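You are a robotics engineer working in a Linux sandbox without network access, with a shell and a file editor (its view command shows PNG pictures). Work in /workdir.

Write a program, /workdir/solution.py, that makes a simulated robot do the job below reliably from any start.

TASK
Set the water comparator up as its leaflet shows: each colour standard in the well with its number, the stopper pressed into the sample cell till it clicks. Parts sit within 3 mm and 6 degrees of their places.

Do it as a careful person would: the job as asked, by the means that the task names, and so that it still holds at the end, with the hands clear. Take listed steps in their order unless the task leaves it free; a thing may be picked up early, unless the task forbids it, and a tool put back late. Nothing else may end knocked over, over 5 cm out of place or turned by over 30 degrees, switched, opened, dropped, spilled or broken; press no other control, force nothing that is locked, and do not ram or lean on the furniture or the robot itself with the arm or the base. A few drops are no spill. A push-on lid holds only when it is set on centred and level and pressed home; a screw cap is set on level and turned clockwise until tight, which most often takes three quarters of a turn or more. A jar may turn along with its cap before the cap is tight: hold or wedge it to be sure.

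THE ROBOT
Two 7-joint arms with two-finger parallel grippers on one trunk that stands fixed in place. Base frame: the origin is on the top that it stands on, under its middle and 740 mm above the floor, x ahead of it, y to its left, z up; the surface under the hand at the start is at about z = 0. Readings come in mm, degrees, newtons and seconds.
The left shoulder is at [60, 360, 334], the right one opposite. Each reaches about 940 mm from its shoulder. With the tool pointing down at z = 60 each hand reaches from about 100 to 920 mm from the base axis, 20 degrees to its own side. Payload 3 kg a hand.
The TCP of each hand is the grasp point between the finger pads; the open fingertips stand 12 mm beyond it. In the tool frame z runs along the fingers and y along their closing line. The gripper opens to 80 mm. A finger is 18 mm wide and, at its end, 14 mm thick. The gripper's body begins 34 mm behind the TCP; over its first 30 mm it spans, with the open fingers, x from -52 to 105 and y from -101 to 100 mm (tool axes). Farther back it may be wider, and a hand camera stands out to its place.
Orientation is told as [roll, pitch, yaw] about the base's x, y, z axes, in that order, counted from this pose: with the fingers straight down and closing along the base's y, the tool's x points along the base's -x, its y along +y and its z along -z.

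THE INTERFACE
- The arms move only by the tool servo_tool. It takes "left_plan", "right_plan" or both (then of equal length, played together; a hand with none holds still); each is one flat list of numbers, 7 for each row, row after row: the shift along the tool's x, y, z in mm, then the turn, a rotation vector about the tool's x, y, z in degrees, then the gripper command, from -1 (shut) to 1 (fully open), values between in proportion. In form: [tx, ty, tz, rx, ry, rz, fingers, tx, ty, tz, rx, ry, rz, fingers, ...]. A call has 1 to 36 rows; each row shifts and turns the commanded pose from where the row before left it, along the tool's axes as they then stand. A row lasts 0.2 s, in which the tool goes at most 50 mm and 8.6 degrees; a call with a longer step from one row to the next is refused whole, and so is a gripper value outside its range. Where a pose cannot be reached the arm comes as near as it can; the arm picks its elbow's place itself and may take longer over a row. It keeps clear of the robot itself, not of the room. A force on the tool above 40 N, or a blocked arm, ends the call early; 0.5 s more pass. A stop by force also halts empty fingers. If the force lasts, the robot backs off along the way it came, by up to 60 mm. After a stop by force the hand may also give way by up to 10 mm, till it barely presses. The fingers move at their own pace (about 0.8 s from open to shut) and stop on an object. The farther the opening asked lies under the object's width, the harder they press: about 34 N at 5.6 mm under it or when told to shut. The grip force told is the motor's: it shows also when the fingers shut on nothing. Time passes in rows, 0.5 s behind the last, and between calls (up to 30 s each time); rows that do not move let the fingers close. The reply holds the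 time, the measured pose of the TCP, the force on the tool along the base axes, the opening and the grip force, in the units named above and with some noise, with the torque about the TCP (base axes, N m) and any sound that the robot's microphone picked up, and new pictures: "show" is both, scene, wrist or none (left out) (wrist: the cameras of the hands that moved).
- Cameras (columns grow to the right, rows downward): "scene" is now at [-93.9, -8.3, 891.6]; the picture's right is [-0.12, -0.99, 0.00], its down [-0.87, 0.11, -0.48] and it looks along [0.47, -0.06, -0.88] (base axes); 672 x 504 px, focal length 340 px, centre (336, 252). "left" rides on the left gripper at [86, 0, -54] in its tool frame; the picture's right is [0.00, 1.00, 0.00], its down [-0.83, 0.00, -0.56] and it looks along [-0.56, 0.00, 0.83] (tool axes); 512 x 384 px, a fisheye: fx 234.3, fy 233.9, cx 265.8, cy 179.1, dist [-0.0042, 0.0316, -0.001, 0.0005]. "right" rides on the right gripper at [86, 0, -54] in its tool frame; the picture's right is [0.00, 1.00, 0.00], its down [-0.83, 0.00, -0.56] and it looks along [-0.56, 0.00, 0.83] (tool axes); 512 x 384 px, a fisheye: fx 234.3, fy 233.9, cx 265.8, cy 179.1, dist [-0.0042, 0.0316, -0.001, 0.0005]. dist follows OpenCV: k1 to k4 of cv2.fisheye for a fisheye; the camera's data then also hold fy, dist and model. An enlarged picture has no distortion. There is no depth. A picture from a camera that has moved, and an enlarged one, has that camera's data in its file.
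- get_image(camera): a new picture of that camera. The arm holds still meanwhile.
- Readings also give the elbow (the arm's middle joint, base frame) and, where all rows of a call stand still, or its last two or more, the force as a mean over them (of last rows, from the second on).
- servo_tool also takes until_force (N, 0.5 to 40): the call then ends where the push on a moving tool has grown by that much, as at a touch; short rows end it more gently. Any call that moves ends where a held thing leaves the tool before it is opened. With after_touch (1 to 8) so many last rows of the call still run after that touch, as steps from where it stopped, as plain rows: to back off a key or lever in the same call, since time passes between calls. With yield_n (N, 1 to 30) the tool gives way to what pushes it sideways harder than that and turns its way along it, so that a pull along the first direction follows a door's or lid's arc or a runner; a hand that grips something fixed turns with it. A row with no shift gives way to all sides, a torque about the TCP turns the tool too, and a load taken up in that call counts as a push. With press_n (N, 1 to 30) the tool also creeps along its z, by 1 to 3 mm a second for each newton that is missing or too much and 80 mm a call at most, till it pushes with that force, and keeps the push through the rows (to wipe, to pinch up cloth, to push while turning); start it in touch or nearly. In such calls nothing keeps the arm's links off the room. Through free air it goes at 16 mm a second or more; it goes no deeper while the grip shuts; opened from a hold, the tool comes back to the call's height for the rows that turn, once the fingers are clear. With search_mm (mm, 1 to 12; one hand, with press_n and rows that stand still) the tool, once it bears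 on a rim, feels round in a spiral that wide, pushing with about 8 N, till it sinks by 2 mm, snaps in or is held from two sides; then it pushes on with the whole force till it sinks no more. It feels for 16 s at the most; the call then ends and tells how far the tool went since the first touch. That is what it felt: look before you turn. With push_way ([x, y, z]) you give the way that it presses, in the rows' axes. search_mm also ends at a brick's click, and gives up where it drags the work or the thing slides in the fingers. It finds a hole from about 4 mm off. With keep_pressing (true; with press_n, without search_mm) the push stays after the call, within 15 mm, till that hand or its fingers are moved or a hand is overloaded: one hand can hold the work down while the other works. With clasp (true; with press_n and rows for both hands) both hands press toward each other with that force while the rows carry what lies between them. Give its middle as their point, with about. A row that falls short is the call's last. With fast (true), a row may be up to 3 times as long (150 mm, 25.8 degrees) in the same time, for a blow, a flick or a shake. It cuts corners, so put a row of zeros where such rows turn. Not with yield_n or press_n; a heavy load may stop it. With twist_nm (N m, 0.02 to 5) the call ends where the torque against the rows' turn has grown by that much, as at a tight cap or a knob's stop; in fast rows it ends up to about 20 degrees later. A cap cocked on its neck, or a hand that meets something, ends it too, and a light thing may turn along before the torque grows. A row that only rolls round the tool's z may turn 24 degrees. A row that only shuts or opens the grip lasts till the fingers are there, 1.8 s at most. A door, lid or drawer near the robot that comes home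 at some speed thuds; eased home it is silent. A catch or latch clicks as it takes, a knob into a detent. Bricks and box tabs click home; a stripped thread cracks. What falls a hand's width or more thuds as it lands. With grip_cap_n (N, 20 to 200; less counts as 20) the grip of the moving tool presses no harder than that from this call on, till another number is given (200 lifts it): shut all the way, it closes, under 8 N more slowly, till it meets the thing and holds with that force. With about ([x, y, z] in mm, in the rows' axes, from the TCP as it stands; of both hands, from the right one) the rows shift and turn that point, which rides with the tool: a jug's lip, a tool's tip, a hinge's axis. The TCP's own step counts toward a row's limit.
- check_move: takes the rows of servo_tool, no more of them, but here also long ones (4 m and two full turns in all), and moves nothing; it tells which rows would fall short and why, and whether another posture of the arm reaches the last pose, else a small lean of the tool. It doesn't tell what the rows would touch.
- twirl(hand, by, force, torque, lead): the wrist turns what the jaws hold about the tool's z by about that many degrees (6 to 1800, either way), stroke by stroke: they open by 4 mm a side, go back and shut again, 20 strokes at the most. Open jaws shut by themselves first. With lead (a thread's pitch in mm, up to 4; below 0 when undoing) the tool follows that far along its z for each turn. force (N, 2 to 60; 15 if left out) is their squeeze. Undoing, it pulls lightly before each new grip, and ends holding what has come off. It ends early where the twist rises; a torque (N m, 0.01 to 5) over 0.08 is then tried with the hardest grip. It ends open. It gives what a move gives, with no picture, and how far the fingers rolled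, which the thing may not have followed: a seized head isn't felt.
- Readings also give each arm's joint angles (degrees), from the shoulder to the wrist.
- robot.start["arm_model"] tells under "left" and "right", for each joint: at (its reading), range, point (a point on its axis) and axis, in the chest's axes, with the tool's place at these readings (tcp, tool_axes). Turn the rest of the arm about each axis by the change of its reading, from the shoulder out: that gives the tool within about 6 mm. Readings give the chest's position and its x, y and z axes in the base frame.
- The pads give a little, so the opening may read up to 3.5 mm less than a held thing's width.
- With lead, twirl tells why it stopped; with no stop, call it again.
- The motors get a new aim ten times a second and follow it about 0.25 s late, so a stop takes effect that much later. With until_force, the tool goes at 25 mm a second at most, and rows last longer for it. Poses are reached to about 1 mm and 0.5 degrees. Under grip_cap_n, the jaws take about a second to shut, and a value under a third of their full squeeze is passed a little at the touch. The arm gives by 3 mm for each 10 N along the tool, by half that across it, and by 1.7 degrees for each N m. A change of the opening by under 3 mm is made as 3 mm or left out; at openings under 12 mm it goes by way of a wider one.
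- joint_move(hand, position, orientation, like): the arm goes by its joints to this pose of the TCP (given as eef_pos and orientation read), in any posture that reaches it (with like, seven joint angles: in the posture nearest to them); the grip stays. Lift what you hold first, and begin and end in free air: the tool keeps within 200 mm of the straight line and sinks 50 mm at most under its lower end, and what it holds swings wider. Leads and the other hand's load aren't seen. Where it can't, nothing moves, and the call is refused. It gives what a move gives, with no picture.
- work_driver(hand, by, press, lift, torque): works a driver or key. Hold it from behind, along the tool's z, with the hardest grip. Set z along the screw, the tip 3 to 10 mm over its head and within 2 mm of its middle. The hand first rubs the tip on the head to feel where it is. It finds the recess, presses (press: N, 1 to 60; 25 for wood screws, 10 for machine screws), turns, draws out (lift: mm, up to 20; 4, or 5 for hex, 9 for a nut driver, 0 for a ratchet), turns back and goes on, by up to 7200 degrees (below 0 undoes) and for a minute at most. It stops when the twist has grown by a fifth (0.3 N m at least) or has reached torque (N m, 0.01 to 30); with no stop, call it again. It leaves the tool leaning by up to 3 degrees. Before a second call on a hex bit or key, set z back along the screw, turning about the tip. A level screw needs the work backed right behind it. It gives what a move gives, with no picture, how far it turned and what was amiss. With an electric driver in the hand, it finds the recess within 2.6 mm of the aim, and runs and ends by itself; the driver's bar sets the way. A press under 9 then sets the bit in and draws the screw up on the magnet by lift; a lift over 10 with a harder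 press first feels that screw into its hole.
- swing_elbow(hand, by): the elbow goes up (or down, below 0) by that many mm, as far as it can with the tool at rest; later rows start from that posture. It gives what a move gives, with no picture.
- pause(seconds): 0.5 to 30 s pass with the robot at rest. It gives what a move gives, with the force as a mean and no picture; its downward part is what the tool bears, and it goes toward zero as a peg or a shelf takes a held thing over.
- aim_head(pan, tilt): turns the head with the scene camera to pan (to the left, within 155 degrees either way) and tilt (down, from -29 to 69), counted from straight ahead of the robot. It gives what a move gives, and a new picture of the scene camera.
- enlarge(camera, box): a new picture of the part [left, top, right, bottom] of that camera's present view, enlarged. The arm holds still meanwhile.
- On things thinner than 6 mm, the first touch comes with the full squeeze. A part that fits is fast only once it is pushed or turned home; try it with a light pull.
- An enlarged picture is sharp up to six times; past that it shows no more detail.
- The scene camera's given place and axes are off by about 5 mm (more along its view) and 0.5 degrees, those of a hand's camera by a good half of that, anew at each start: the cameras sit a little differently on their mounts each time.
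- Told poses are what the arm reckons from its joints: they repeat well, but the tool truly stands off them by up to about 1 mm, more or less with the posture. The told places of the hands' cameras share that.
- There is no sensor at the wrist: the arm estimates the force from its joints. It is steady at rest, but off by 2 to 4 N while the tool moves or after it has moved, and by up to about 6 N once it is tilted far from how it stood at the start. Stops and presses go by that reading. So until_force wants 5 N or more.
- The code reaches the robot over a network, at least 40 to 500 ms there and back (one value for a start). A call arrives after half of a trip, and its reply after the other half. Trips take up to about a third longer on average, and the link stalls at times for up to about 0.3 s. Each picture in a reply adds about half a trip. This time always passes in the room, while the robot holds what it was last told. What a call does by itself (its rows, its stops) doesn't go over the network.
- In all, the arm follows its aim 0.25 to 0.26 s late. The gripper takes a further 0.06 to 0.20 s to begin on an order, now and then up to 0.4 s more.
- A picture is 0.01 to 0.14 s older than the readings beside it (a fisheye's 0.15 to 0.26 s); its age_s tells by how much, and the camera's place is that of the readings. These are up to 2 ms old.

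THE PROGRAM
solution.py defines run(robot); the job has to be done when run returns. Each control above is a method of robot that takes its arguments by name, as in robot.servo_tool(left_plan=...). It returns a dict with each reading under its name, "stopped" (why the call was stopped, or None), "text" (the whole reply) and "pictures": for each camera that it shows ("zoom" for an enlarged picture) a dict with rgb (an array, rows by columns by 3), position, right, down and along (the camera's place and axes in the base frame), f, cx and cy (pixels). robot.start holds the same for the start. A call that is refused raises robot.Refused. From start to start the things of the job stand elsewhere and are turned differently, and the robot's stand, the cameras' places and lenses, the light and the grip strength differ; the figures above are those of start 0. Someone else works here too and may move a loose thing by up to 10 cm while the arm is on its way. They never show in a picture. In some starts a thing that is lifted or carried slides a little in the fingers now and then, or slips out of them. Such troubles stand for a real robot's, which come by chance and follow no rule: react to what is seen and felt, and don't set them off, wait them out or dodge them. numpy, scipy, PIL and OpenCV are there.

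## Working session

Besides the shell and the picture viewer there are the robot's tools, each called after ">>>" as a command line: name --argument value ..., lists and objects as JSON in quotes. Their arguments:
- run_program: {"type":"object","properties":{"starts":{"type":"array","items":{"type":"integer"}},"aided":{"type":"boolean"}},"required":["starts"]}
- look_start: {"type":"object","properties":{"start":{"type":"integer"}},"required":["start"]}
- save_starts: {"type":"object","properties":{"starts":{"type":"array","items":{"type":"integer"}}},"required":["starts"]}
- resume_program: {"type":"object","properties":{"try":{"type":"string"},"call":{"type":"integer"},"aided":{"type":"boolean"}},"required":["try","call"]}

Start 0 reads:
t: 0.0
left_eef_pos: [471.3, 240.7, 285.5]
left_orientation: [0.1, -0.1, -0.1]
left_contact_force: [0.0, 0.0, 0.0]
left_ft_torque: [0.01, 0.0, 0.0]
left_grip_width: 80.0
left_grip_force: 0.0
left_joint angles: [-7.7, -18.8, 23.5, 144.5, 9.1, 53.1, 9.0]
left_elbow: [35.0, 323.0, 658.1]
right_eef_pos: [636.2, -267.2, 292.1]
right_orientation: [0.0, 0.0, 0.0]
right_contact_force: [0.1, 0.1, 0.0]
right_ft_torque: [-0.01, 0.0, 0.02]
right_grip_width: 80.0
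right_grip_force: 0.1
right_joint angles: [6.5, 8.2, 2.7, 114.1, -0.5, 57.6, 9.5]
right_elbow: [186.0, -342.1, 635.1]
chest position: [0.0, -0.0, 334.0]
chest axes: [[1.0, 0.0004, 0.0], [-0.0004, 1.0, 0.0], [0.0, 0.0, 1.0]]
head pan, tilt: [-7.1, 61.6]
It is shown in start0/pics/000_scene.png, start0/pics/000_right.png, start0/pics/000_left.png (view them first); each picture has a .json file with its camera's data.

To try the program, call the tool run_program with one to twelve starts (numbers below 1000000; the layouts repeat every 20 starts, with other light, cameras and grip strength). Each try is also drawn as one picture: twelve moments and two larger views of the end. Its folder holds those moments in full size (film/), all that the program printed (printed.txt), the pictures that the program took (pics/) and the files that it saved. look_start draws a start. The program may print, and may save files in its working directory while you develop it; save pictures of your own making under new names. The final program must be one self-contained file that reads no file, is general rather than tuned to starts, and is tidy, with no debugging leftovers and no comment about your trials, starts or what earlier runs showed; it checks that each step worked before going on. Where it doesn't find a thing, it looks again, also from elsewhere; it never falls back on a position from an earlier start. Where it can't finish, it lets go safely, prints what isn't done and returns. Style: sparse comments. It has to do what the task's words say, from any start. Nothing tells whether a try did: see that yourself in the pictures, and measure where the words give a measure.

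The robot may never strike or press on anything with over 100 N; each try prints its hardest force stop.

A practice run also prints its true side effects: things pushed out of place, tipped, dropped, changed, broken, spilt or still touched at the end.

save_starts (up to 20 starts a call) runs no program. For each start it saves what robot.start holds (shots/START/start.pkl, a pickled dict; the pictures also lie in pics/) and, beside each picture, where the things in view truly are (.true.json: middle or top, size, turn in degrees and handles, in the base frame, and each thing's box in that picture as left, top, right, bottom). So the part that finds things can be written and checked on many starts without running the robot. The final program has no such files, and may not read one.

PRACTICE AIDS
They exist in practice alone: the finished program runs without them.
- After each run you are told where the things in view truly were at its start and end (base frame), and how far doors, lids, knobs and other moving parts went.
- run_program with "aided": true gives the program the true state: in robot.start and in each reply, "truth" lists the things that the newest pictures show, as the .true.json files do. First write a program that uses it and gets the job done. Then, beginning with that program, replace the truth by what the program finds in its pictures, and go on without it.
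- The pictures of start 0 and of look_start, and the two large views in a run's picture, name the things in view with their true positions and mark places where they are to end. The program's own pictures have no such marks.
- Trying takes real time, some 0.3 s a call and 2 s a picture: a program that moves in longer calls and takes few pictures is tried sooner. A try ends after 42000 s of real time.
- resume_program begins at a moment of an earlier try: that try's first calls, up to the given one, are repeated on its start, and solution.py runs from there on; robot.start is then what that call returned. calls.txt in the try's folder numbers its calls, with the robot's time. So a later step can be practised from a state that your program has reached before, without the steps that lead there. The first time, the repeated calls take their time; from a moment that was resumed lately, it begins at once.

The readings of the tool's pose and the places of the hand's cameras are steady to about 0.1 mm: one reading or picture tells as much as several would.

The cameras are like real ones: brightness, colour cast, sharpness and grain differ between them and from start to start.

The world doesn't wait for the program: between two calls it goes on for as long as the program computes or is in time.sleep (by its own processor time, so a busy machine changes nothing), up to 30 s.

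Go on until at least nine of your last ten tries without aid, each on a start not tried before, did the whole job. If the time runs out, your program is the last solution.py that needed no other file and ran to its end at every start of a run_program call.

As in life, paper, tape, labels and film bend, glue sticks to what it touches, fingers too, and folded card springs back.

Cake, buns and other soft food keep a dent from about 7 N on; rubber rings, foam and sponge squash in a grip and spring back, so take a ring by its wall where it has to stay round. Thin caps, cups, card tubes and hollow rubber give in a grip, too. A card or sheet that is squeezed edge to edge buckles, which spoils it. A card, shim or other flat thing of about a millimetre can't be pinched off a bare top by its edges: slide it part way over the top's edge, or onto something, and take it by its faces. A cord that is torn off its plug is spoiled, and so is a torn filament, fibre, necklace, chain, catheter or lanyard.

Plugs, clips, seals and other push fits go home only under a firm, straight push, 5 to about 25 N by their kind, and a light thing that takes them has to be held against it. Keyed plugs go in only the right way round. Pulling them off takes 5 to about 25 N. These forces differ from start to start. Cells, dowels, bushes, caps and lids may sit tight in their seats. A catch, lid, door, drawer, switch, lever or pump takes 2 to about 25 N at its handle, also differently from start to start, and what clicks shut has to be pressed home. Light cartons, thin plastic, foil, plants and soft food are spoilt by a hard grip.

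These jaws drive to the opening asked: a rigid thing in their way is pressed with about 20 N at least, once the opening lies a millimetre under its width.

```bash
cd /workdir; ls -laR . | head -60; cat start0/pics/*.json; nproc; python3 -c "import cv2,scipy,numpy;print(cv2.__version__,scipy.__version__,numpy.__version__)"
```

```text
.:
total 16
drwxr-xr-x  4 agent agent 4096 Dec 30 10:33 .
drwxr-xr-x 22 root  root  4096 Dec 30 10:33 ..
drwxr-xr-x  2 agent agent 4096 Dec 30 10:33 pics
drwxr-xr-x  3 agent agent 4096 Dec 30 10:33 start0

./pics:
total 8
drwxr-xr-x 2 agent agent 4096 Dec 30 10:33 .
drwxr-xr-x 4 agent agent 4096 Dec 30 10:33 ..

./start0:
total 12
drwxr-xr-x 3 agent agent 4096 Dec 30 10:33 .
drwxr-xr-x 4 agent agent 4096 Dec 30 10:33 ..
drwxr-xr-x 2 agent agent 4096 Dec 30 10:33 pics

./start0/pics:
total 1012
drwxr-xr-x 2 agent agent   4096 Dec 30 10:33 .
drwxr-xr-x 3 agent agent   4096 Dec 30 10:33 ..
-rw-r--r-- 1 agent agent    268 Jan  1  1970 000_left.json
-rw-r--r-- 1 agent agent 243124 Jan  1  1970 000_left.png
-rw-r--r-- 1 agent agent    270 Jan  1  1970 000_right.json
-rw-r--r-- 1 agent agent 227835 Jan  1  1970 000_right.png
-rw-r--r-- 1 agent agent    195 Jan  1  1970 000_scene.json
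-rw-r--r-- 1 agent agent 538323 Jan  1  1970 000_scene.png
{"position": [385.6, 240.9, 339.3], "right": [0.0026, 1.0, 0.0005], "down": [0.8253, -0.0025, 0.5648], "along": [0.5648, -0.001, -0.8253], "f": 234.3, "cx": 265.8, "cy": 179.1, "fy": 233.9, "dist": [-0.0042, 0.0316, -0.001, 0.0005], "model": "fisheye", "age_s": 0.244}{"position": [550.9, -266.7, 346.2], "right": [0.0012, 1.0, -0.0005], "down": [0.8254, -0.0006, 0.5647], "along": [0.5647, -0.001, -0.8254], "f": 234.3, "cx": 265.8, "cy": 179.1, "fy": 233.9, "dist": [-0.0042, 0.0316, -0.001, 0.0005], "model": "fisheye", "age_s": 0.223}{"position": [-93.9, -8.3, 891.6], "right": [-0.1233, -0.9924, 0.0], "down": [-0.8727, 0.1084, -0.4762], "along": [0.4725, -0.0587, -0.8794], "f": 339.7, "cx": 336.0, "cy": 252.0, "age_s": 0.029}2
4.12.0 1.16.1 2.3.5
```

View /workdir/start0/pics/000_scene.png

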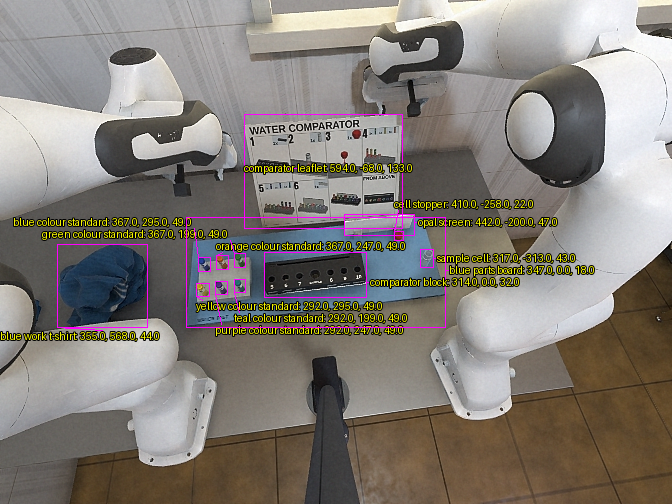

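View /workdir/start0/pics/000_right.png

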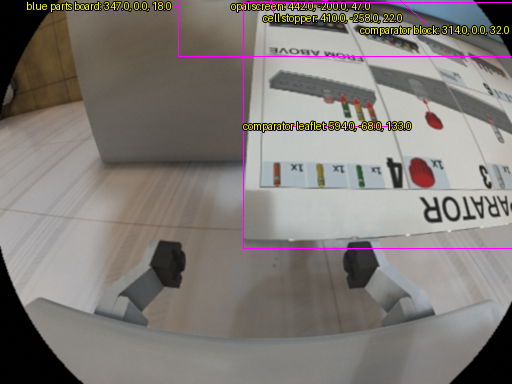

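View /workdir/start0/pics/000_left.png

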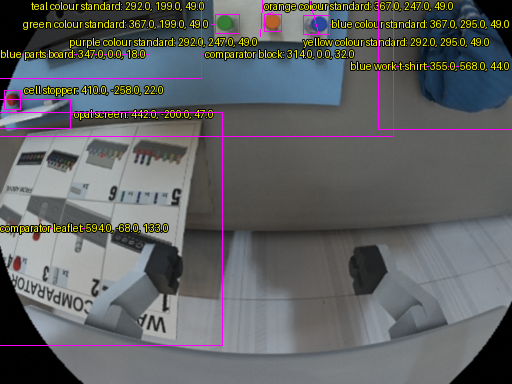

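>>> save_starts --starts '[0,1,2,3,4,5,6,7,8,9,10,11,12,13,14,15,16,17,18,19]'

```text
shots/0: start.pkl, pics/000_scene.true.json, pics/000_right.true.json, pics/000_left.true.json
shots/1: start.pkl, pics/000_scene.true.json, pics/000_right.true.json, pics/000_left.true.json
shots/2: start.pkl, pics/000_scene.true.json, pics/000_right.true.json, pics/000_left.true.json
shots/3: start.pkl, pics/000_scene.true.json, pics/000_right.true.json, pics/000_left.true.json
shots/4: start.pkl, pics/000_scene.true.json, pics/000_right.true.json, pics/000_left.true.json
shots/5: start.pkl, pics/000_scene.true.json, pics/000_right.true.json, pics/000_left.true.json
shots/6: start.pkl, pics/000_scene.true.json, pics/000_right.true.json, pics/000_left.true.json
shots/7: start.pkl, pics/000_scene.true.json, pics/000_right.true.json, pics/000_left.true.json
shots/8: start.pkl, pics/000_scene.true.json, pics/000_right.true.json, pics/000_left.true.json
shots/9: start.pkl, pics/000_scene.true.json, pics/000_right.true.json, pics/000_left.true.json
shots/10: start.pkl, pics/000_scene.true.json, pics/000_right.true.json, pics/000_left.true.json
shots/11: start.pkl, pics/000_scene.true.json, pics/000_right.true.json, pics/000_left.true.json
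shots/12: start.pkl, pics/000_scene.true.json, pics/000_right.true.json, pics/000_left.true.json
shots/13: start.pkl, pics/000_scene.true.json, pics/000_right.true.json, pics/000_left.true.json
shots/14: start.pkl, pics/000_scene.true.json, pics/000_right.true.json, pics/000_left.true.json
shots/15: start.pkl, pics/000_scene.true.json, pics/000_right.true.json, pics/000_left.true.json
shots/16: start.pkl, pics/000_scene.true.json, pics/000_right.true.json, pics/000_left.true.json
shots/17: start.pkl, pics/000_scene.true.json, pics/000_right.true.json, pics/000_left.true.json
shots/18: start.pkl, pics/000_scene.true.json, pics/000_right.true.json, pics/000_left.true.json
shots/19: start.pkl, pics/000_scene.true.json, pics/000_right.true.json, pics/000_left.true.json
```

```bash
cd /workdir; ls -R . | head -60
```

```text
.:
pics
shots
start0

./pics:

./shots:
0
1
10
11
12
13
14
15
16
17
18
19
2
3
4
5
6
7
8
9

./shots/0:
pics
start.pkl

./shots/0/pics:
000_left.json
000_left.png
000_left.true.json
000_right.json
000_right.png
000_right.true.json
000_scene.json
000_scene.png
000_scene.true.json

./shots/1:
pics
start.pkl

./shots/1/pics:
000_left.json
000_left.png
000_left.true.json
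000_right.json
000_right.png
000_right.true.json
000_scene.json
000_scene.png
000_scene.true.json

./shots/10:
```

```bash
cd /workdir; cat shots/0/pics/000_scene.true.json; echo; python3 -c "
import pickle
d=pickle.load(open('shots/0/start.pkl','rb'))
for k,v in d.items():
    if k=='pictures':
        for c,p in v.items(): print(c,{a:(b if a!='rgb' else b.shape) for a,b in p.items()})
    else: print(k,repr(v))
"
python3 -c "
from PIL import Image
for j in range(5):
    M=Image.new('RGB',(672*2,504*2))
    for i in range(4):
        M.paste(Image.open(f'shots/{j*4+i}/pics/000_scene.png'),((i%2)*672,(i//2)*504))
    M.save(f'pics/m{j}.png')
"
```

```text
{"time_s": 0.0, "things": [{"name": "orange colour standard", "centre": [367.0, 247.0, 49.0], "size": [16.0, 16.0, 74.0], "yaw": -90.0, "tilt": 0, "foot_top_z": [12.0, 86.0], "box": [216, 255, 228, 269]}, {"name": "yellow colour standard", "centre": [292.0, 295.0, 49.0], "size": [16.0, 16.0, 74.0], "yaw": -90.0, "tilt": 0, "foot_top_z": [12.0, 86.0], "box": [196, 283, 209, 296]}, {"name": "green colour standard", "centre": [367.0, 199.0, 49.0], "size": [16.0, 16.0, 74.0], "yaw": -90.0, "tilt": 0, "foot_top_z": [12.0, 86.0], "box": [234, 253, 245, 267]}, {"name": "teal colour standard", "centre": [292.0, 199.0, 49.0], "size": [16.0, 16.0, 74.0], "yaw": -90.0, "tilt": 0, "foot_top_z": [12.0, 86.0], "box": [234, 279, 245, 292]}, {"name": "blue colour standard", "centre": [367.0, 295.0, 49.0], "size": [16.0, 16.0, 74.0], "yaw": -90.0, "tilt": 0, "foot_top_z": [12.0, 86.0], "box": [198, 257, 210, 271]}, {"name": "purple colour standard", "centre": [292.0, 247.0, 49.0], "size": [16.0, 16.0, 74.0], "yaw": -90.0, "tilt": 0, "foot_top_z": [12.0, 86.0], "box": [215, 281, 227, 294]}, {"name": "sample cell", "centre": [317.0, -313.0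, 43.0], "size": [24.0, 24.0, 62.0], "yaw": 125.0, "tilt": 0, "foot_top_z": [12.0, 74.0], "box": [420, 249, 433, 267]}, {"name": "opal screen", "centre": [442.0, -200.0, 47.0], "size": [200.0, 4.0, 70.0], "yaw": -90.0, "tilt": 0, "foot_top_z": [12.0, 82.0], "box": [344, 214, 414, 235]}, {"name": "cell stopper", "centre": [410.0, -258.0, 22.0], "size": [25.0, 25.0, 19.0], "yaw": 147.0, "tilt": 0, "foot_top_z": [12.0, 31.0], "box": [394, 231, 403, 240]}, {"name": "comparator leaflet", "centre": [594.0, -68.0, 133.0], "size": [420.0, 193.0, 265.0], "yaw": -91.0, "tilt": 0, "foot_top_z": [0.0, 265.0], "box": [244, 114, 402, 228]}, {"name": "blue parts board", "centre": [347.0, 0.0, 18.0], "size": [700.0, 260.0, 36.0], "yaw": -90.0, "tilt": 0, "foot_top_z": [0.0, 36.0], "box": [186, 217, 445, 327]}, {"name": "comparator block", "centre": [314.0, 0.0, 32.0], "size": [274.0, 88.0, 40.0], "yaw": -90.0, "tilt": 0, "foot_top_z": [12.0, 52.0], "box": [264, 252, 366, 297]}, {"name": "blue work t-shirt", "centre": [355.0, 568.0, 44.0], "corners": [[270.0, 669.0, 2.0], [291.0, 492.0, 61.0], [446.0, 496.0, 3.0], [419.0, 715.0, 7.0]], "top_z": 144.0, "own_corners": [[449.0, 577.0, 5.0], [344.0, 548.0, 2.0], [435.0, 697.0, 12.0], [424.0, 508.0, 1.0]], "lies_open": 0.12, "neck": [244.0, 600.0, 5.0], "box": [57, 244, 147, 327]}]}
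stopped None
text 't: 0.0\nleft_eef_pos: [471.3, 240.7, 285.5]\nleft_orientation: [0.1, -0.1, -0.1]\nleft_contact_force: [0.0, 0.0, 0.0]\nleft_ft_torque: [0.01, 0.0, 0.0]\nleft_grip_width: 80.0\nleft_grip_force: 0.0\nleft_joint angles: [-7.7, -18.8, 23.5, 144.5, 9.1, 53.1, 9.0]\nleft_elbow: [35.0, 323.0, 658.1]\nright_eef_pos: [636.2, -267.2, 292.1]\nright_orientation: [0.0, 0.0, 0.0]\nright_contact_force: [0.1, 0.1, 0.0]\nright_ft_torque: [-0.01, 0.0, 0.02]\nright_grip_width: 80.0\nright_grip_force: 0.1\nright_joint angles: [6.5, 8.2, 2.7, 114.1, -0.5, 57.6, 9.5]\nright_elbow: [186.0, -342.1, 635.1]\nchest position: [0.0, -0.0, 334.0]\nchest axes: [[1.0, 0.0004, 0.0], [-0.0004, 1.0, 0.0], [0.0, 0.0, 1.0]]\nhead pan, tilt: [-7.1, 61.6]'
t 0.0
left_eef_pos [471.3, 240.7, 285.5]
left_orientation [0.1, -0.1, -0.1]
left_contact_force [0.0, 0.0, 0.0]
left_ft_torque [0.01, 0.0, 0.0]
left_grip_width 80.0
left_grip_force 0.0
left_joint angles [-7.7, -18.8, 23.5, 144.5, 9.1, 53.1, 9.0]
left_elbow [35.0, 323.0, 658.1]
right_eef_pos [636.2, -267.2, 292.1]
right_orientation [0.0, 0.0, 0.0]
right_contact_force [0.1, 0.1, 0.0]
right_ft_torque [-0.01, 0.0, 0.02]
right_grip_width 80.0
right_grip_force 0.1
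right_joint angles [6.5, 8.2, 2.7, 114.1, -0.5, 57.6, 9.5]
right_elbow [186.0, -342.1, 635.1]
chest position [0.0, -0.0, 334.0]
chest axes [[1.0, 0.0004, 0.0], [-0.0004, 1.0, 0.0], [0.0, 0.0, 1.0]]
head pan, tilt [-7.1, 61.6]
scene {'position': array([-93.9,  -8.3, 891.6]), 'right': array([-0.1233, -0.9924,  0.    ]), 'down': array([-0.8727,  0.1084, -0.4762]), 'along': array([ 0.4725, -0.0587, -0.8794]), 'f': 339.7, 'cx': 336.0, 'cy': 252.0, 'age_s': 0.029, 'rgb': (504, 672, 3)}
right {'position': array([ 550.9, -266.7,  346.2]), 'right': array([ 1.2e-03,  1.0e+00, -5.0e-04]), 'down': array([ 8.254e-01, -6.000e-04,  5.647e-01]), 'along': array([ 0.5647, -0.001 , -0.8254]), 'f': 234.3, 'cx': 265.8, 'cy': 179.1, 'fy': 233.9, 'dist': array([-0.0042,  0.0316, -0.001 ,  0.0005]), 'model': 'fisheye', 'age_s': 0.223, 'rgb': (384, 512, 3)}
left {'position': array([385.6, 240.9, 339.3]), 'right': array([2.6e-03, 1.0e+00, 5.0e-04]), 'down': array([ 0.8253, -0.0025,  0.5648]), 'along': array([ 0.5648, -0.001 , -0.8253]), 'f': 234.3, 'cx': 265.8, 'cy': 179.1, 'fy': 233.9, 'dist': array([-0.0042,  0.0316, -0.001 ,  0.0005]), 'model': 'fisheye', 'age_s': 0.244, 'rgb': (384, 512, 3)}
arm_model {'left': {'at': [-7.71, -18.77, 23.47, 144.52, 9.12, 53.11, 9.03], 'range': [[-164.0, 164.0], [-99.0, 99.0], [-164.0, 164.0], [6.0, 174.0], [-164.0, 164.0], [-33.0, 179.0], [-209.0, 119.0]], 'point': [[60.0, 360.0, 0.0], [60.0, 360.0, 0.0], [-40.8, 346.4, 299.2], [34.6, 323.4, 323.6], [384.2, 254.1, 158.5], [384.2, 254.1, 158.5], [471.2, 240.3, 51.5]], 'axis': [[0.0, 0.0, -1.0], [-0.1341, 0.991, 0.0], [0.3189, 0.0432, -0.9468], [0.2507, 0.9595, 0.1282], [-0.7902, 0.1263, 0.5997], [0.1589, 0.9873, 0.0013], [-0.001, -0.0012, 1.0]], 'slides': [False, False, False, False, False, False, False], 'tcp':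 [471.3, 240.4, -48.5], 'tool_axes': [[-1.0, 0.002, -0.001], [0.002, 1.0, 0.0012], [0.001, 0.0012, -1.0]]}, 'right': {'at': [6.51, 8.24, 2.72, 114.14, -0.46, 57.58, 9.47], 'range': [[-164.0, 164.0], [-99.0, 99.0], [-164.0, 164.0], [6.0, 174.0], [-164.0, 164.0], [-33.0, 179.0], [-209.0, 119.0]], 'point': [[60.0, -360.0, 0.0], [60.0, -360.0, 0.0], [105.0, -354.9, 312.8], [185.6, -341.7, 301.0], [549.2, -281.9, 165.0], [549.2, -281.9, 165.0], [636.1, -267.4, 58.1]], 'axis': [[0.0, 0.0, 1.0], [-0.1134, 0.9935, 0.0], [0.1424, 0.0163, 0.9897], [-0.1599, 0.9871, 0.0068], [0.8331, 0.1386, -0.5354], [-0.1642, 0.9864, 0.0], [0.0008, 0.0001, -1.0]], 'slides': [False, False, False, False, False, False, False], 'tcp': [636.2, -267.4, -41.9], 'tool_axes': [[-1.0, 0.0004, -0.0008], [0.0004, 1.0, 0.0001], [0.0008, 0.0001, -1.0]]}}
```

View /workdir/pics/m0.png

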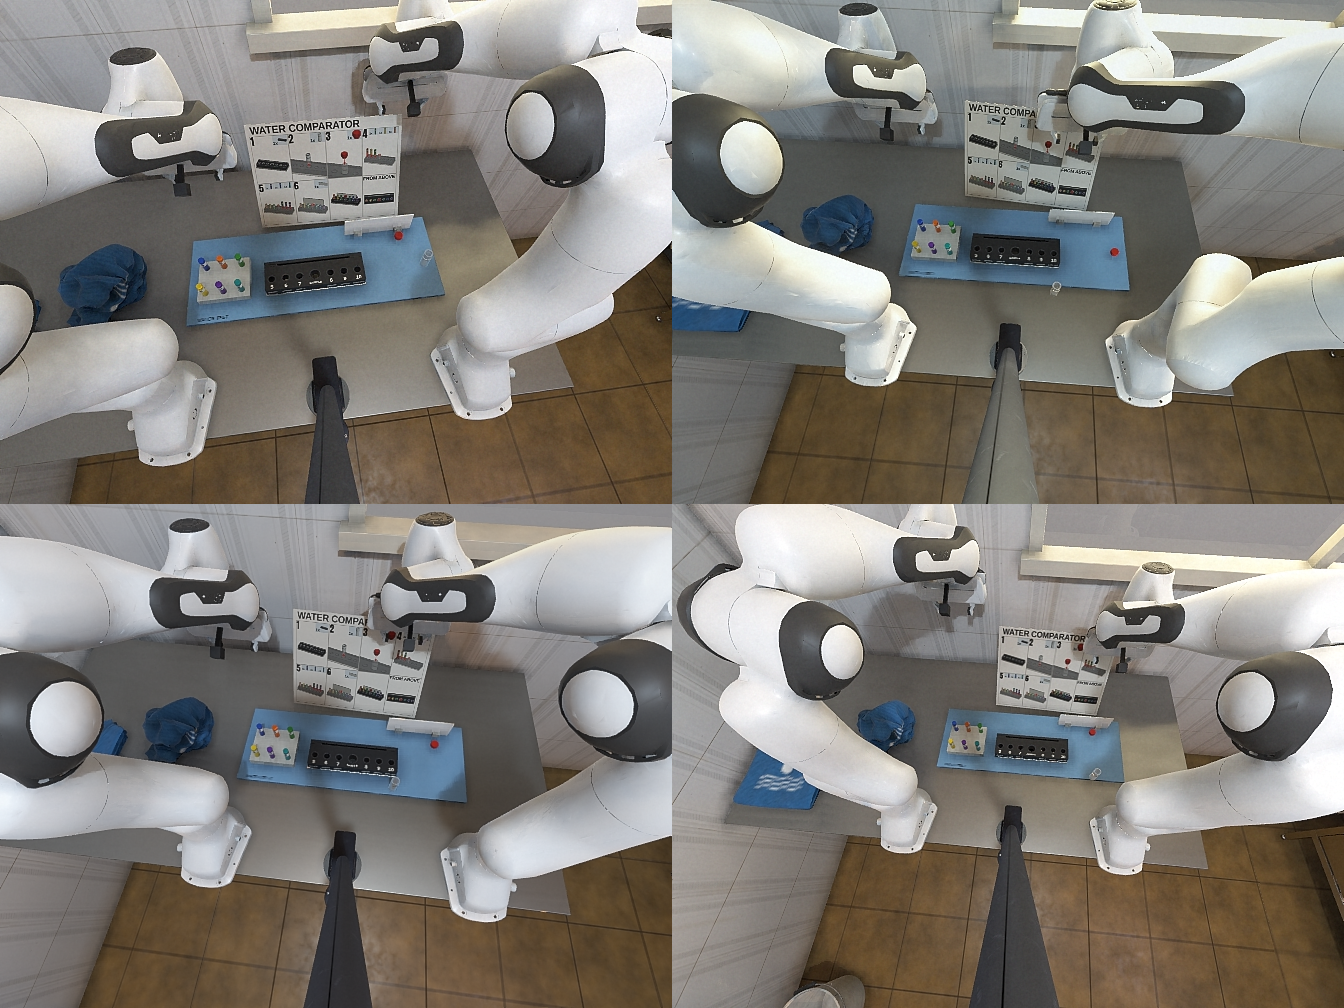

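```bash
cd /workdir; python3 -c "
import json,pickle
for s in range(20):
    T={}
    for c in ['scene','left','right']:
        for t in json.load(open(f'shots/{s}/pics/000_{c}.true.json'))['things']: T[t['name']]=t
    d=pickle.load(open(f'shots/{s}/start.pkl','rb'))
    p=d['pictures']['scene']
    print('==',s,d['left_eef_pos'],d['right_eef_pos'],d['head pan, tilt'],p['position'],p['f'])
    print('   '+'; '.join(f\"{n.replace(' colour standard','')} {[int(v) for v in t['centre']]} y{t.get('yaw')}\" for n,t in sorted(T.items())))
"
```

```text
== 0 [471.3, 240.7, 285.5] [636.2, -267.2, 292.1] [-7.1, 61.6] [-93.9  -8.3 891.6] 339.7
   blue [367, 295, 49] y-90.0; blue parts board [347, 0, 18] y-90.0; blue work t-shirt [355, 568, 44] yNone; cell stopper [410, -258, 22] y147.0; comparator block [314, 0, 32] y-90.0; comparator leaflet [594, -68, 133] y-91.0; green [367, 199, 49] y-90.0; opal screen [442, -200, 47] y-90.0; orange [367, 247, 49] y-90.0; purple [292, 247, 49] y-90.0; sample cell [317, -313, 43] y125.0; teal [292, 199, 49] y-90.0; yellow [292, 295, 49] y-90.0
== 1 [538.9, 323.2, 281.3] [468.1, -128.7, 344.1] [4.1, 64.9] [-97.8   4.4 887.9] 307.5
   blue [367, 295, 49] y-90.0; blue parts board [347, 0, 18] y-90.0; blue work t-shirt [355, 568, 44] yNone; cell stopper [336, -309, 22] y38.0; comparator block [314, 0, 32] y-90.0; comparator leaflet [609, -29, 133] y-94.0; green [367, 199, 49] y-90.0; opal screen [442, -200, 47] y-90.0; orange [367, 247, 49] y-90.0; purple [292, 247, 49] y-90.0; sample cell [199, -124, 31] y48.0; teal [292, 199, 49] y-90.0; yellow [292, 295, 49] y-90.0
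== 2 [480.7, 333.1, 294.9] [556.1, -101.3, 291.4] [6.2, 64.2] [-97.1   6.9 888.7] 306.9
   blue [367, 295, 49] y-90.0; blue parts board [347, 0, 18] y-90.0; blue work t-shirt [355, 567, 44] yNone; cell stopper [395, -254, 22] y110.0; comparator block [314, 0, 32] y-90.0; comparator leaflet [606, 10, 133] y-92.0; green [367, 199, 49] y-90.0; opal screen [442, -200, 47] y-90.0; orange [367, 247, 49] y-90.0; purple [292, 247, 49] y-90.0; sample cell [238, -127, 43] y50.0; teal [292, 199, 49] y-90.0; yellow [292, 295, 49] y-90.0
== 3 [613.3, 233.4, 357.7] [540.7, -275.8, 268.0] [5.2, 66.0] [-99.4   5.5 886.7] 252.8
   blue [367, 245, 49] y-90.0; blue parts board [347, -50, 18] y-90.0; cell stopper [409, -286, 22] y-134.0; comparator block [314, -50, 32] y-90.0; comparator leaflet [607, -105, 133] y-92.0; green [367, 149, 49] y-90.0; opal screen [442, -250, 47] y-90.0; orange [367, 197, 49] y-90.0; purple [292, 197, 49] y-90.0; sample cell [226, -281, 43] y-61.0; teal [292, 149, 49] y-90.0; yellow [292, 245, 49] y-90.0
== 4 [600.4, 223.2, 327.5] [467.8, -272.7, 316.3] [-9.2, 61.4] [-94.1 -10.8 891.8] 303.5
   blue [367, 245, 49] y-90.0; blue parts board [347, -50, 18] y-90.0; cell stopper [397, -353, 22] y46.0; comparator block [314, -50, 32] y-90.0; comparator leaflet [619, -32, 133] y-92.0; green [367, 149, 49] y-90.0; opal screen [442, -250, 47] y-90.0; orange [367, 197, 49] y-90.0; purple [292, 197, 49] y-90.0; sample cell [285, -274, 43] y89.0; teal [292, 149, 49] y-90.0; yellow [292, 245, 49] y-90.0
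== 5 [438.3, 382.1, 340.1] [482.1, -52.8, 301.2] [0.4, 61.3] [-9.310e+01  4.000e-01  8.919e+02] 263.2
   blue [367, 345, 49] y-90.0; blue parts board [347, 50, 18] y-90.0; blue work t-shirt [355, 617, 44] yNone; cell stopper [345, -214, 22] y-172.0; comparator block [314, 50, 32] y-90.0; comparator leaflet [600, -16, 133] y-90.0; green [367, 249, 49] y-90.0; opal screen [442, -150, 47] y-90.0; orange [367, 297, 49] y-90.0; purple [292, 297, 49] y-90.0; sample cell [270, -145, 43] y-80.0; teal [292, 249, 49] y-90.0; yellow [292, 345, 49] y-90.0
== 6 [546.6, 118.2, 334.6] [519.1, -375.1, 339.5] [-14.7, 63.1] [-97.4 -16.4 889.9] 306.6
   blue [317, 195, 49] y-90.0; cell stopper [280, -438, 22] y-54.0; comparator leaflet [568, -81, 133] y-86.0; green [317, 99, 49] y-90.0; opal screen [392, -300, 47] y-90.0; orange [317, 147, 49] y-90.0; purple [242, 147, 49] y-90.0; sample cell [265, -323, 43] y-164.0; teal [242, 99, 49] y-90.0; yellow [242, 195, 49] y-90.0
== 7 [455.0, 325.9, 322.9] [542.1, -140.2, 321.3] [3.6, 63.4] [-95.9   4.  889.6] 321.0
   blue [367, 345, 49] y-90.0; blue parts board [347, 50, 18] y-90.0; blue work t-shirt [355, 617, 44] yNone; cell stopper [403, -223, 22] y-8.0; comparator block [314, 50, 32] y-90.0; comparator leaflet [602, 95, 133] y-93.0; green [367, 249, 49] y-90.0; opal screen [442, -150, 47] y-90.0; orange [367, 297, 49] y-90.0; purple [292, 297, 49] y-90.0; sample cell [259, -291, 43] y26.0; teal [292, 249, 49] y-90.0; yellow [292, 345, 49] y-90.0
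== 8 [462.0, 254.4, 326.4] [598.9, -168.4, 337.4] [-7.7, 61.5] [-93.9  -8.9 891.8] 331.2
   blue [367, 295, 49] y-90.0; blue parts board [347, 0, 18] y-90.0; blue work t-shirt [355, 567, 44] yNone; cell stopper [331, -337, 22] y-146.0; comparator block [314, 0, 32] y-90.0; comparator leaflet [616, -35, 133] y-88.0; green [367, 199, 49] y-90.0; opal screen [442, -200, 47] y-90.0; orange [367, 247, 49] y-90.0; purple [292, 247, 49] y-90.0; sample cell [227, -284, 43] y148.0; teal [292, 199, 49] y-90.0; yellow [292, 295, 49] y-90.0
== 9 [549.2, 229.4, 270.6] [598.5, -177.5, 312.1] [-4.6, 61.4] [-93.5  -5.4 891.8] 253.8
   blue [367, 295, 49] y-90.0; blue parts board [347, 0, 18] y-90.0; blue work t-shirt [355, 567, 44] yNone; cell stopper [373, -325, 22] y137.0; comparator block [314, 0, 32] y-90.0; comparator leaflet [598, -70, 133] y-92.0; green [367, 199, 49] y-90.0; opal screen [442, -200, 47] y-90.0; orange [367, 247, 49] y-90.0; purple [292, 247, 49] y-90.0; sample cell [282, -349, 43] y-40.0; teal [292, 199, 49] y-90.0; yellow [292, 295, 49] y-90.0
== 10 [436.7, 447.0, 342.0] [586.7, 27.0, 278.3] [14.1, 64.1] [-98.6  15.4 888.7] 302.7
   blue [367, 395, 49] y-90.0; blue parts board [347, 100, 18] y-90.0; blue work t-shirt [355, 668, 44] yNone; cell stopper [393, -209, 22] y-7.0; comparator block [314, 100, 32] y-90.0; comparator leaflet [612, 71, 133] y-85.0; green [367, 299, 49] y-90.0; opal screen [442, -100, 47] y-90.0; orange [367, 347, 49] y-90.0; purple [292, 347, 49] y-90.0; sample cell [236, -130, 43] y103.0; teal [292, 299, 49] y-90.0; yellow [292, 395, 49] y-90.0
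== 11 [521.2, 357.0, 351.6] [539.5, -108.3, 363.0] [-11.7, 68.8] [-104.   -11.6  883.8] 339.6
   blue [367, 295, 49] y-90.0; blue parts board [347, 0, 18] y-90.0; blue work t-shirt [355, 567, 44] yNone; cell stopper [381, -334, 22] y60.0; comparator block [314, 0, 32] y-90.0; comparator leaflet [614, 5, 133] y-86.0; green [367, 199, 49] y-90.0; opal screen [442, -200, 47] y-90.0; orange [367, 247, 49] y-90.0; purple [292, 247, 49] y-90.0; sample cell [228, -141, 43] y-142.0; teal [292, 199, 49] y-90.0; yellow [292, 295, 49] y-90.0
== 12 [464.9, 250.8, 338.5] [632.6, -149.7, 289.0] [-6.2, 62.4] [-94.9  -7.1 890.7] 320.5
   blue [367, 295, 49] y-90.0; blue parts board [347, 0, 18] y-90.0; blue work t-shirt [355, 567, 44] yNone; cell stopper [386, -349, 22] y45.0; comparator block [314, 0, 32] y-90.0; comparator leaflet [614, -8, 133] y-85.0; green [367, 199, 49] y-90.0; opal screen [442, -200, 47] y-90.0; orange [367, 247, 49] y-90.0; purple [292, 247, 49] y-90.0; sample cell [278, -189, 43] y-80.0; teal [292, 199, 49] y-90.0; yellow [292, 295, 49] y-90.0
== 13 [545.5, 301.1, 363.1] [599.2, -145.6, 365.9] [-1.7, 65.4] [-98.4  -1.9 887.3] 286.9
   blue [367, 295, 49] y-90.0; cell stopper [358, -326, 22] y91.0; comparator leaflet [622, 85, 133] y-93.0; green [367, 199, 49] y-90.0; opal screen [442, -200, 47] y-90.0; orange [367, 247, 49] y-90.0; purple [292, 247, 49] y-90.0; sample cell [173, -112, 12] y95.0; teal [292, 199, 49] y-90.0; yellow [292, 295, 49] y-90.0
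== 14 [487.4, 382.7, 347.6] [556.3, -122.9, 275.9] [6.1, 64.2] [-97.1   6.7 888.7] 296.9
   blue [367, 345, 49] y-90.0; blue parts board [347, 50, 18] y-90.0; blue work t-shirt [355, 617, 44] yNone; cell stopper [380, -269, 22] y49.0; comparator block [314, 50, 32] y-90.0; comparator leaflet [629, 51, 133] y-89.0; green [367, 249, 49] y-90.0; opal screen [442, -150, 47] y-90.0; orange [367, 297, 49] y-90.0; purple [292, 297, 49] y-90.0; sample cell [225, -160, 43] y48.0; teal [292, 249, 49] y-90.0; yellow [292, 345, 49] y-90.0
== 15 [571.4, 336.0, 328.2] [545.3, -142.9, 328.2] [4.1, 64.5] [-97.2   4.5 888.4] 347.5
   blue [367, 295, 49] y-90.0; blue parts board [347, 0, 18] y-90.0; blue work t-shirt [355, 568, 44] yNone; cell stopper [387, -308, 22] y-22.0; comparator block [314, 0, 32] y-90.0; comparator leaflet [632, -82, 133] y-90.0; green [367, 199, 49] y-90.0; opal screen [442, -200, 47] y-90.0; orange [367, 247, 49] y-90.0; purple [292, 247, 49] y-90.0; sample cell [223, -268, 43] y84.0; teal [292, 199, 49] y-90.0; yellow [292, 295, 49] y-90.0
== 16 [464.3, 376.4, 351.2] [482.6, -49.6, 370.9] [9.4, 66.6] [-100.8    9.8  886.1] 263.8
   blue [317, 345, 49] y-90.0; blue parts board [297, 50, 18] y-90.0; blue work t-shirt [305, 617, 44] yNone; cell stopper [344, -253, 22] y-1.0; comparator block [264, 50, 32] y-90.0; comparator leaflet [559, 57, 133] y-89.0; green [317, 249, 49] y-90.0; opal screen [392, -150, 47] y-90.0; orange [317, 297, 49] y-90.0; purple [242, 297, 49] y-90.0; sample cell [207, -237, 43] y144.0; teal [242, 249, 49] y-90.0; yellow [242, 345, 49] y-90.0
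== 17 [617.1, 197.4, 347.1] [516.2, -202.8, 272.8] [-7.5, 61.9] [-94.5  -8.6 891.2] 292.8
   blue [367, 245, 49] y-90.0; blue parts board [347, -50, 18] y-90.0; cell stopper [407, -292, 22] y-172.0; comparator block [314, -50, 32] y-90.0; comparator leaflet [606, 4, 133] y-94.0; green [367, 149, 49] y-90.0; opal screen [442, -250, 47] y-90.0; orange [367, 197, 49] y-90.0; purple [292, 197, 49] y-90.0; sample cell [296, -393, 43] y147.0; teal [292, 149, 49] y-90.0; yellow [292, 245, 49] y-90.0
== 18 [646.7, 258.0, 265.2] [605.4, -201.8, 360.3] [-0.7, 62.6] [-9.480e+01 -8.000e-01  8.904e+02] 331.4
   blue [367, 295, 49] y-90.0; cell stopper [393, -308, 22] y93.0; comparator leaflet [630, 28, 133] y-90.0; green [367, 199, 49] y-90.0; opal screen [442, -200, 47] y-90.0; orange [367, 247, 49] y-90.0; purple [292, 247, 49] y-90.0; sample cell [254, -291, 43] y-172.0; teal [292, 199, 49] y-90.0; yellow [292, 295, 49] y-90.0
== 19 [590.8, 147.4, 279.8] [524.6, -346.4, 271.4] [-23.7, 54.5] [-91.6 -30.  900.4] 289.2
   blue [367, 245, 49] y-90.0; blue parts board [347, -50, 18] y-90.0; cell stopper [393, -368, 22] y121.0; comparator block [314, -50, 32] y-90.0; comparator leaflet [626, -62, 133] y-92.0; green [367, 149, 49] y-90.0; opal screen [442, -250, 47] y-90.0; orange [367, 197, 49] y-90.0; purple [292, 197, 49] y-90.0; sample cell [319, -415, 31] y120.0; teal [292, 149, 49] y-90.0; yellow [292, 245, 49] y-90.0
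```

View /workdir/pics/m1.png

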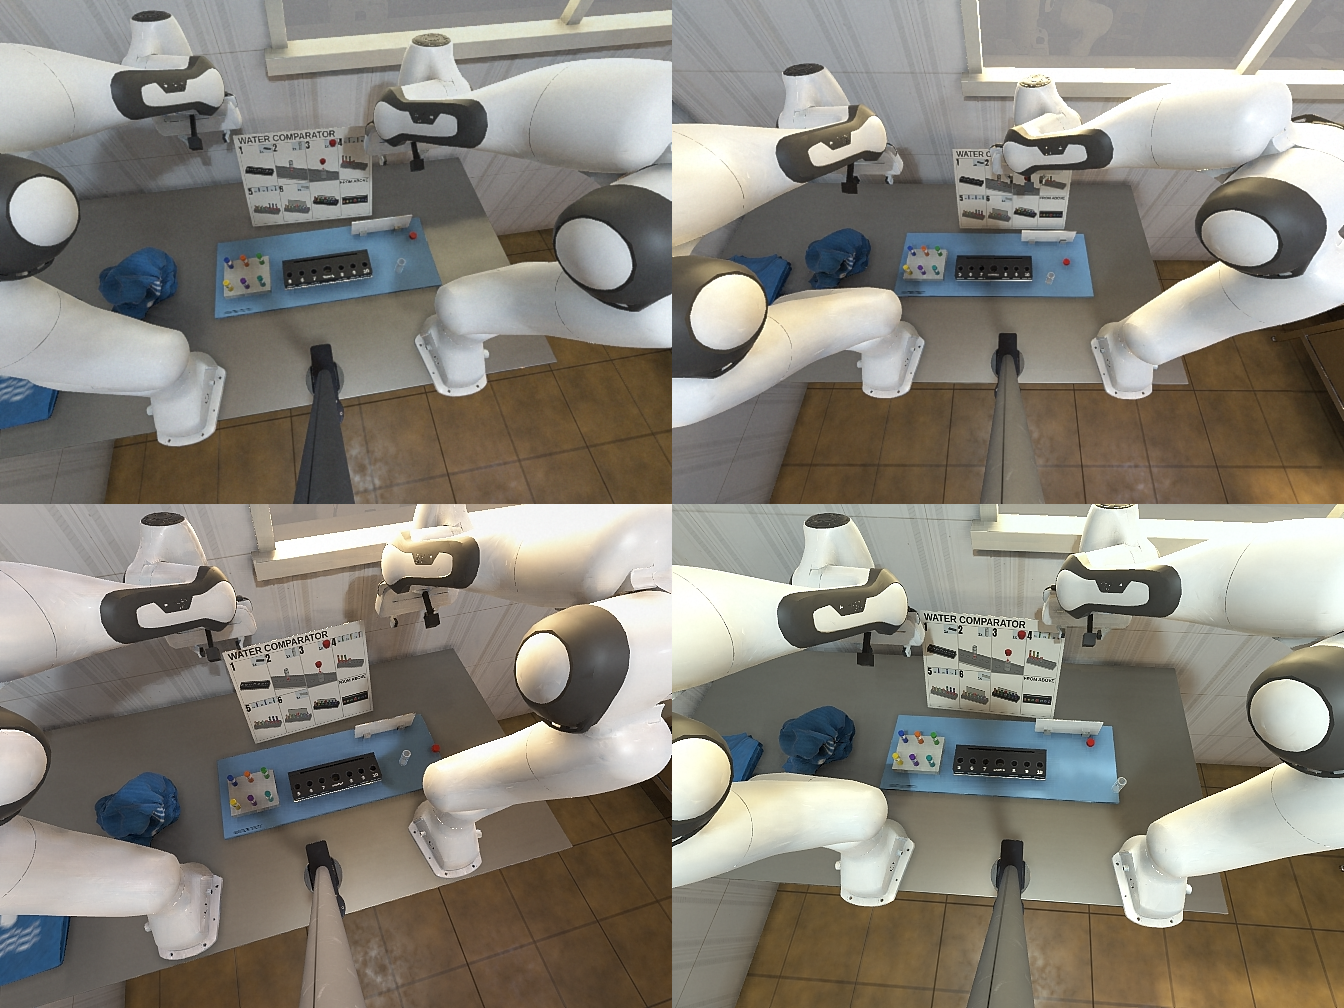

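```bash
cd /workdir; python3 -c "
import json
for s in [1,13,19,6,7]:
    for t in json.load(open(f'shots/{s}/pics/000_scene.true.json'))['things']:
        if 'cell' in t['name']: print(s,t)
"
cat > solution.py <<'EOF'
import numpy as np
def run(robot):
    def go(side, d):
        pass
    r = robot.joint_move(hand='right', position=[400,-420,330], orientation=[0,0,0])
    print(r['text'])
    r = robot.joint_move(hand='left', position=[400,420,330], orientation=[0,0,0])
    r = robot.get_image(camera='scene')
    for b in [[240,110,410,235],[244,125,324,185],[324,115,404,175],[250,175,330,235],[324,168,404,228],[260,235,372,319],[185,240,265,300],[340,205,450,287]]:
        r = robot.enlarge(camera='scene', box=b)
        p = r['pictures']['zoom']
        print({k:(v if k!='rgb' else v.shape) for k,v in p.items()}, r['t'] if 't' in r else None)
    print(r['text'])
EOF
```

```text
1 {'name': 'sample cell', 'centre': [199.0, -124.0, 31.0], 'size': [24.0, 24.0, 62.0], 'yaw': 48.0, 'tilt': 0, 'foot_top_z': [0.0, 62.0], 'box': [378, 282, 389, 296]}
1 {'name': 'cell stopper', 'centre': [336.0, -309.0, 22.0], 'size': [25.0, 25.0, 19.0], 'yaw': 38.0, 'tilt': 0, 'foot_top_z': [12.0, 31.0], 'box': [438, 248, 447, 256]}
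13 {'name': 'sample cell', 'centre': [173.0, -112.0, 12.0], 'size': [24.0, 24.0, 62.0], 'yaw': 95.0, 'tilt': 90, 'foot_top_z': [-5.0, 29.0], 'box': [361, 278, 371, 300]}
13 {'name': 'cell stopper', 'centre': [358.0, -326.0, 22.0], 'size': [25.0, 25.0, 19.0], 'yaw': 91.0, 'tilt': 0, 'foot_top_z': [12.0, 31.0], 'box': [421, 229, 429, 237]}
19 {'name': 'sample cell', 'centre': [319.0, -415.0, 31.0], 'size': [24.0, 24.0, 62.0], 'yaw': 120.0, 'tilt': 0, 'foot_top_z': [0.0, 62.0], 'box': [384, 265, 393, 280]}
19 {'name': 'cell stopper', 'centre': [393.0, -368.0, 22.0], 'size': [25.0, 25.0, 19.0], 'yaw': 121.0, 'tilt': 0, 'foot_top_z': [12.0, 31.0], 'box': [363, 258, 370, 266]}
6 {'name': 'sample cell', 'centre': [265.0, -323.0, 43.0], 'size': [24.0, 24.0, 62.0], 'yaw': -164.0, 'tilt': 0, 'foot_top_z': [12.0, 74.0], 'box': [399, 246, 411, 262]}
6 {'name': 'cell stopper', 'centre': [280.0, -438.0, 22.0], 'size': [25.0, 25.0, 19.0], 'yaw': -54.0, 'tilt': 0, 'foot_top_z': [12.0, 31.0], 'box': [431, 240, 440, 249]}
7 {'name': 'sample cell', 'centre': [259.0, -291.0, 43.0], 'size': [24.0, 24.0, 62.0], 'yaw': 26.0, 'tilt': 0, 'foot_top_z': [12.0, 74.0], 'box': [439, 273, 454, 289]}
7 {'name': 'cell stopper', 'centre': [403.0, -223.0, 22.0], 'size': [25.0, 25.0, 19.0], 'yaw': -8.0, 'tilt': 0, 'foot_top_z': [12.0, 31.0], 'box': [414, 234, 423, 243]}
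```

>>> run_program --starts '[0]' --aided true

```text
start 0: the program ran to its end; ended at 10 s after 11 calls; force stops 0; side effects: none; picture: runs/002_start0/film.png
truly, at the start (base frame, mm): orange colour standard middle [367.0, 247.0, 49.0], turned -90.0 degrees; yellow colour standard middle [292.0, 295.0, 49.0], turned -90.0 degrees; green colour standard middle [367.0, 199.0, 49.0], turned -90.0 degrees; teal colour standard middle [292.0, 199.0, 49.0], turned -90.0 degrees; blue colour standard middle [367.0, 295.0, 49.0], turned -90.0 degrees; purple colour standard middle [292.0, 247.0, 49.0], turned -90.0 degrees; sample cell middle [317.0, -313.0, 43.0], turned 125.0 degrees; opal screen middle [442.0, -200.0, 47.0], turned -90.0 degrees; cell stopper middle [410.0, -258.0, 22.0], turned 147.0 degrees; comparator leaflet middle [594.0, -68.0, 133.0], turned -91.0 degrees; blue parts board middle [347.0, 0.0, 18.0], turned -90.0 degrees; comparator block middle [314.0, 0.0, 32.0], turned -90.0 degrees; blue work t-shirt middle [355.0, 568.0, 44.0], its own corners (two of the hem, then the upper outer ends) [[449.0, 577.0, 5.0], [344.0, 548.0, 2.0], [435.0, 697.0, 12.0], [424.0, 508.0, 1.0]], the middle of its top edge [244.0, 600.0, 5.0], 12% lying open
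truly, at the end (base frame, mm): orange colour standard middle [367.0, 247.0, 49.0], turned -90.0 degrees; yellow colour standard middle [292.0, 295.0, 49.0], turned -90.0 degrees; green colour standard middle [367.0, 199.0, 49.0], turned -90.0 degrees; teal colour standard middle [292.0, 199.0, 49.0], turned -90.0 degrees; blue colour standard middle [367.0, 295.0, 49.0], turned -90.0 degrees; purple colour standard middle [292.0, 247.0, 49.0], turned -90.0 degrees; sample cell middle [317.0, -313.0, 43.0], turned 125.0 degrees; opal screen middle [442.0, -200.0, 47.0], turned -90.0 degrees; cell stopper middle [410.0, -258.0, 22.0], turned 147.0 degrees; blue work t-shirt middle [355.0, 568.0, 44.0], its own corners (two of the hem, then the upper outer ends) [[449.0, 577.0, 5.0], [344.0, 548.0, 2.0], [435.0, 697.0, 12.0], [424.0, 508.0, 1.0]], the middle of its top edge [244.0, 600.0, 5.0], 12% lying open
ation: [0.2, 0.0, 0.1]
right_contact_force: [1.2, 1.1, 0.5]
right_ft_torque: [-0.01, 0.21, -0.05]
right_grip_width: 80.0
right_grip_force: 0.1
right_joint angles: [-15.3, -36.8, 4.9, 153.5, 3.5, 63.3, -13.1]
right_elbow: [-56.9, -320.1, 636.0]
chest position: [-0.1, -0.0, 334.0]
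chest axes: [[1.0, -0.0002, 0.0], [0.0002, 1.0, 0.0], [0.0, 0.0, 1.0]]
head pan, tilt: [-7.1, 61.6]
{'position': array([-93.9,  -8.3, 891.6]), 'right': array([-0.1237, -0.9923,  0.    ]), 'down': array([-0.8726,  0.1087, -0.4762]), 'along': array([ 0.4725, -0.0589, -0.8794]), 'f': 1342.7, 'cx': 379.5, 'cy': 566.3, 'age_s': 0.024, 'rgb': (504, 672, 3)} None
{'position': array([-93.9,  -8.3, 891.6]), 'right': array([-0.1237, -0.9923,  0.    ]), 'down': array([-0.8726,  0.1087, -0.4762]), 'along': array([ 0.4725, -0.0589, -0.8794]), 'f': 2853.3, 'cx': 772.8, 'cy': 1066.8, 'age_s': 0.042, 'rgb': (504, 672, 3)} None
{'position': array([-93.9,  -8.3, 891.6]), 'right': array([-0.1237, -0.9923,  0.    ]), 'down': array([-0.8726,  0.1087, -0.4762]), 'along': array([ 0.4725, -0.0589, -0.8794]), 'f': 2853.3, 'cx': 100.8, 'cy': 1150.8, 'age_s': 0.04, 'rgb': (504, 672, 3)} None
{'position': array([-93.9,  -8.3, 891.6]), 'right': array([-0.1237, -0.9923,  0.    ]), 'down': array([-0.8726,  0.1087, -0.4762]), 'along': array([ 0.4725, -0.0589, -0.8794]), 'f': 2853.3, 'cx': 722.4, 'cy': 646.8, 'age_s': 0.044, 'rgb': (504, 672, 3)} None
{'position': array([-93.9,  -8.3, 891.6]), 'right': array([-0.1237, -0.9923,  0.    ]), 'down': array([-0.8726,  0.1087, -0.4762]), 'along': array([ 0.4725, -0.0589, -0.8794]), 'f': 2853.3, 'cx': 100.8, 'cy': 705.6, 'age_s': 0.035, 'rgb': (504, 672, 3)} None
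{'position': array([-93.9,  -8.3, 891.6]), 'right': array([-0.1237, -0.9923,  0.    ]), 'down': array([-0.8726,  0.1087, -0.4762]), 'along': array([ 0.4725, -0.0589, -0.8794]), 'f': 2038.1, 'cx': 456.0, 'cy': 102.0, 'age_s': 0.046, 'rgb': (504, 672, 3)} None
{'position': array([-93.9,  -8.3, 891.6]), 'right': array([-0.1237, -0.9923,  0.    ]), 'down': array([-0.8726,  0.1087, -0.4762]), 'along': array([ 0.4725, -0.0589, -0.8794]), 'f': 2853.3, 'cx': 1268.4, 'cy': 100.8, 'age_s': 0.027, 'rgb': (504, 672, 3)} None
{'position': array([-93.9,  -8.3, 891.6]), 'right': array([-0.1237, -0.9923,  0.    ]), 'down': array([-0.8726,  0.1087, -0.4762]), 'along': array([ 0.4725, -0.0589, -0.8794]), 'f': 2075.1, 'cx': -24.4, 'cy': 288.7, 'age_s': 0.038, 'rgb': (504, 672, 3)} None
6.11 times; it has an f, cx and cy of its own
```

>>> look_start --start 13

```text
t: 0.0
left_eef_pos: [545.5, 301.1, 363.1]
left_orientation: [0.0, 0.0, 0.0]
left_contact_force: [-0.2, -0.1, 0.0]
left_ft_torque: [-0.02, -0.01, 0.01]
left_grip_width: 80.0
left_grip_force: 0.2
left_joint angles: [4.5, -11.3, 2.3, 126.7, 0.5, 64.6, 6.5]
left_elbow: [78.1, 354.9, 660.1]
right_eef_pos: [599.2, -145.6, 365.9]
right_orientation: [0.0, -0.1, 0.0]
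right_contact_force: [0.0, 0.0, 0.0]
right_ft_torque: [0.0, 0.0, 0.0]
right_grip_width: 80.0
right_grip_force: 0.1
right_joint angles: [16.8, 4.2, 5.0, 108.3, -0.4, 67.4, 22.0]
right_elbow: [159.1, -322.9, 643.1]
chest position: [-0.2, -0.0, 334.1]
chest axes: [[1.0, 0.0, 0.0], [0.0, 1.0, 0.0], [0.0, 0.0, 1.0]]
head pan, tilt: [-1.7, 65.4]
pictures: runs/003_start13/pics/000_scene.png, runs/003_start13/pics/000_right.png, runs/003_start13/pics/000_left.png
```

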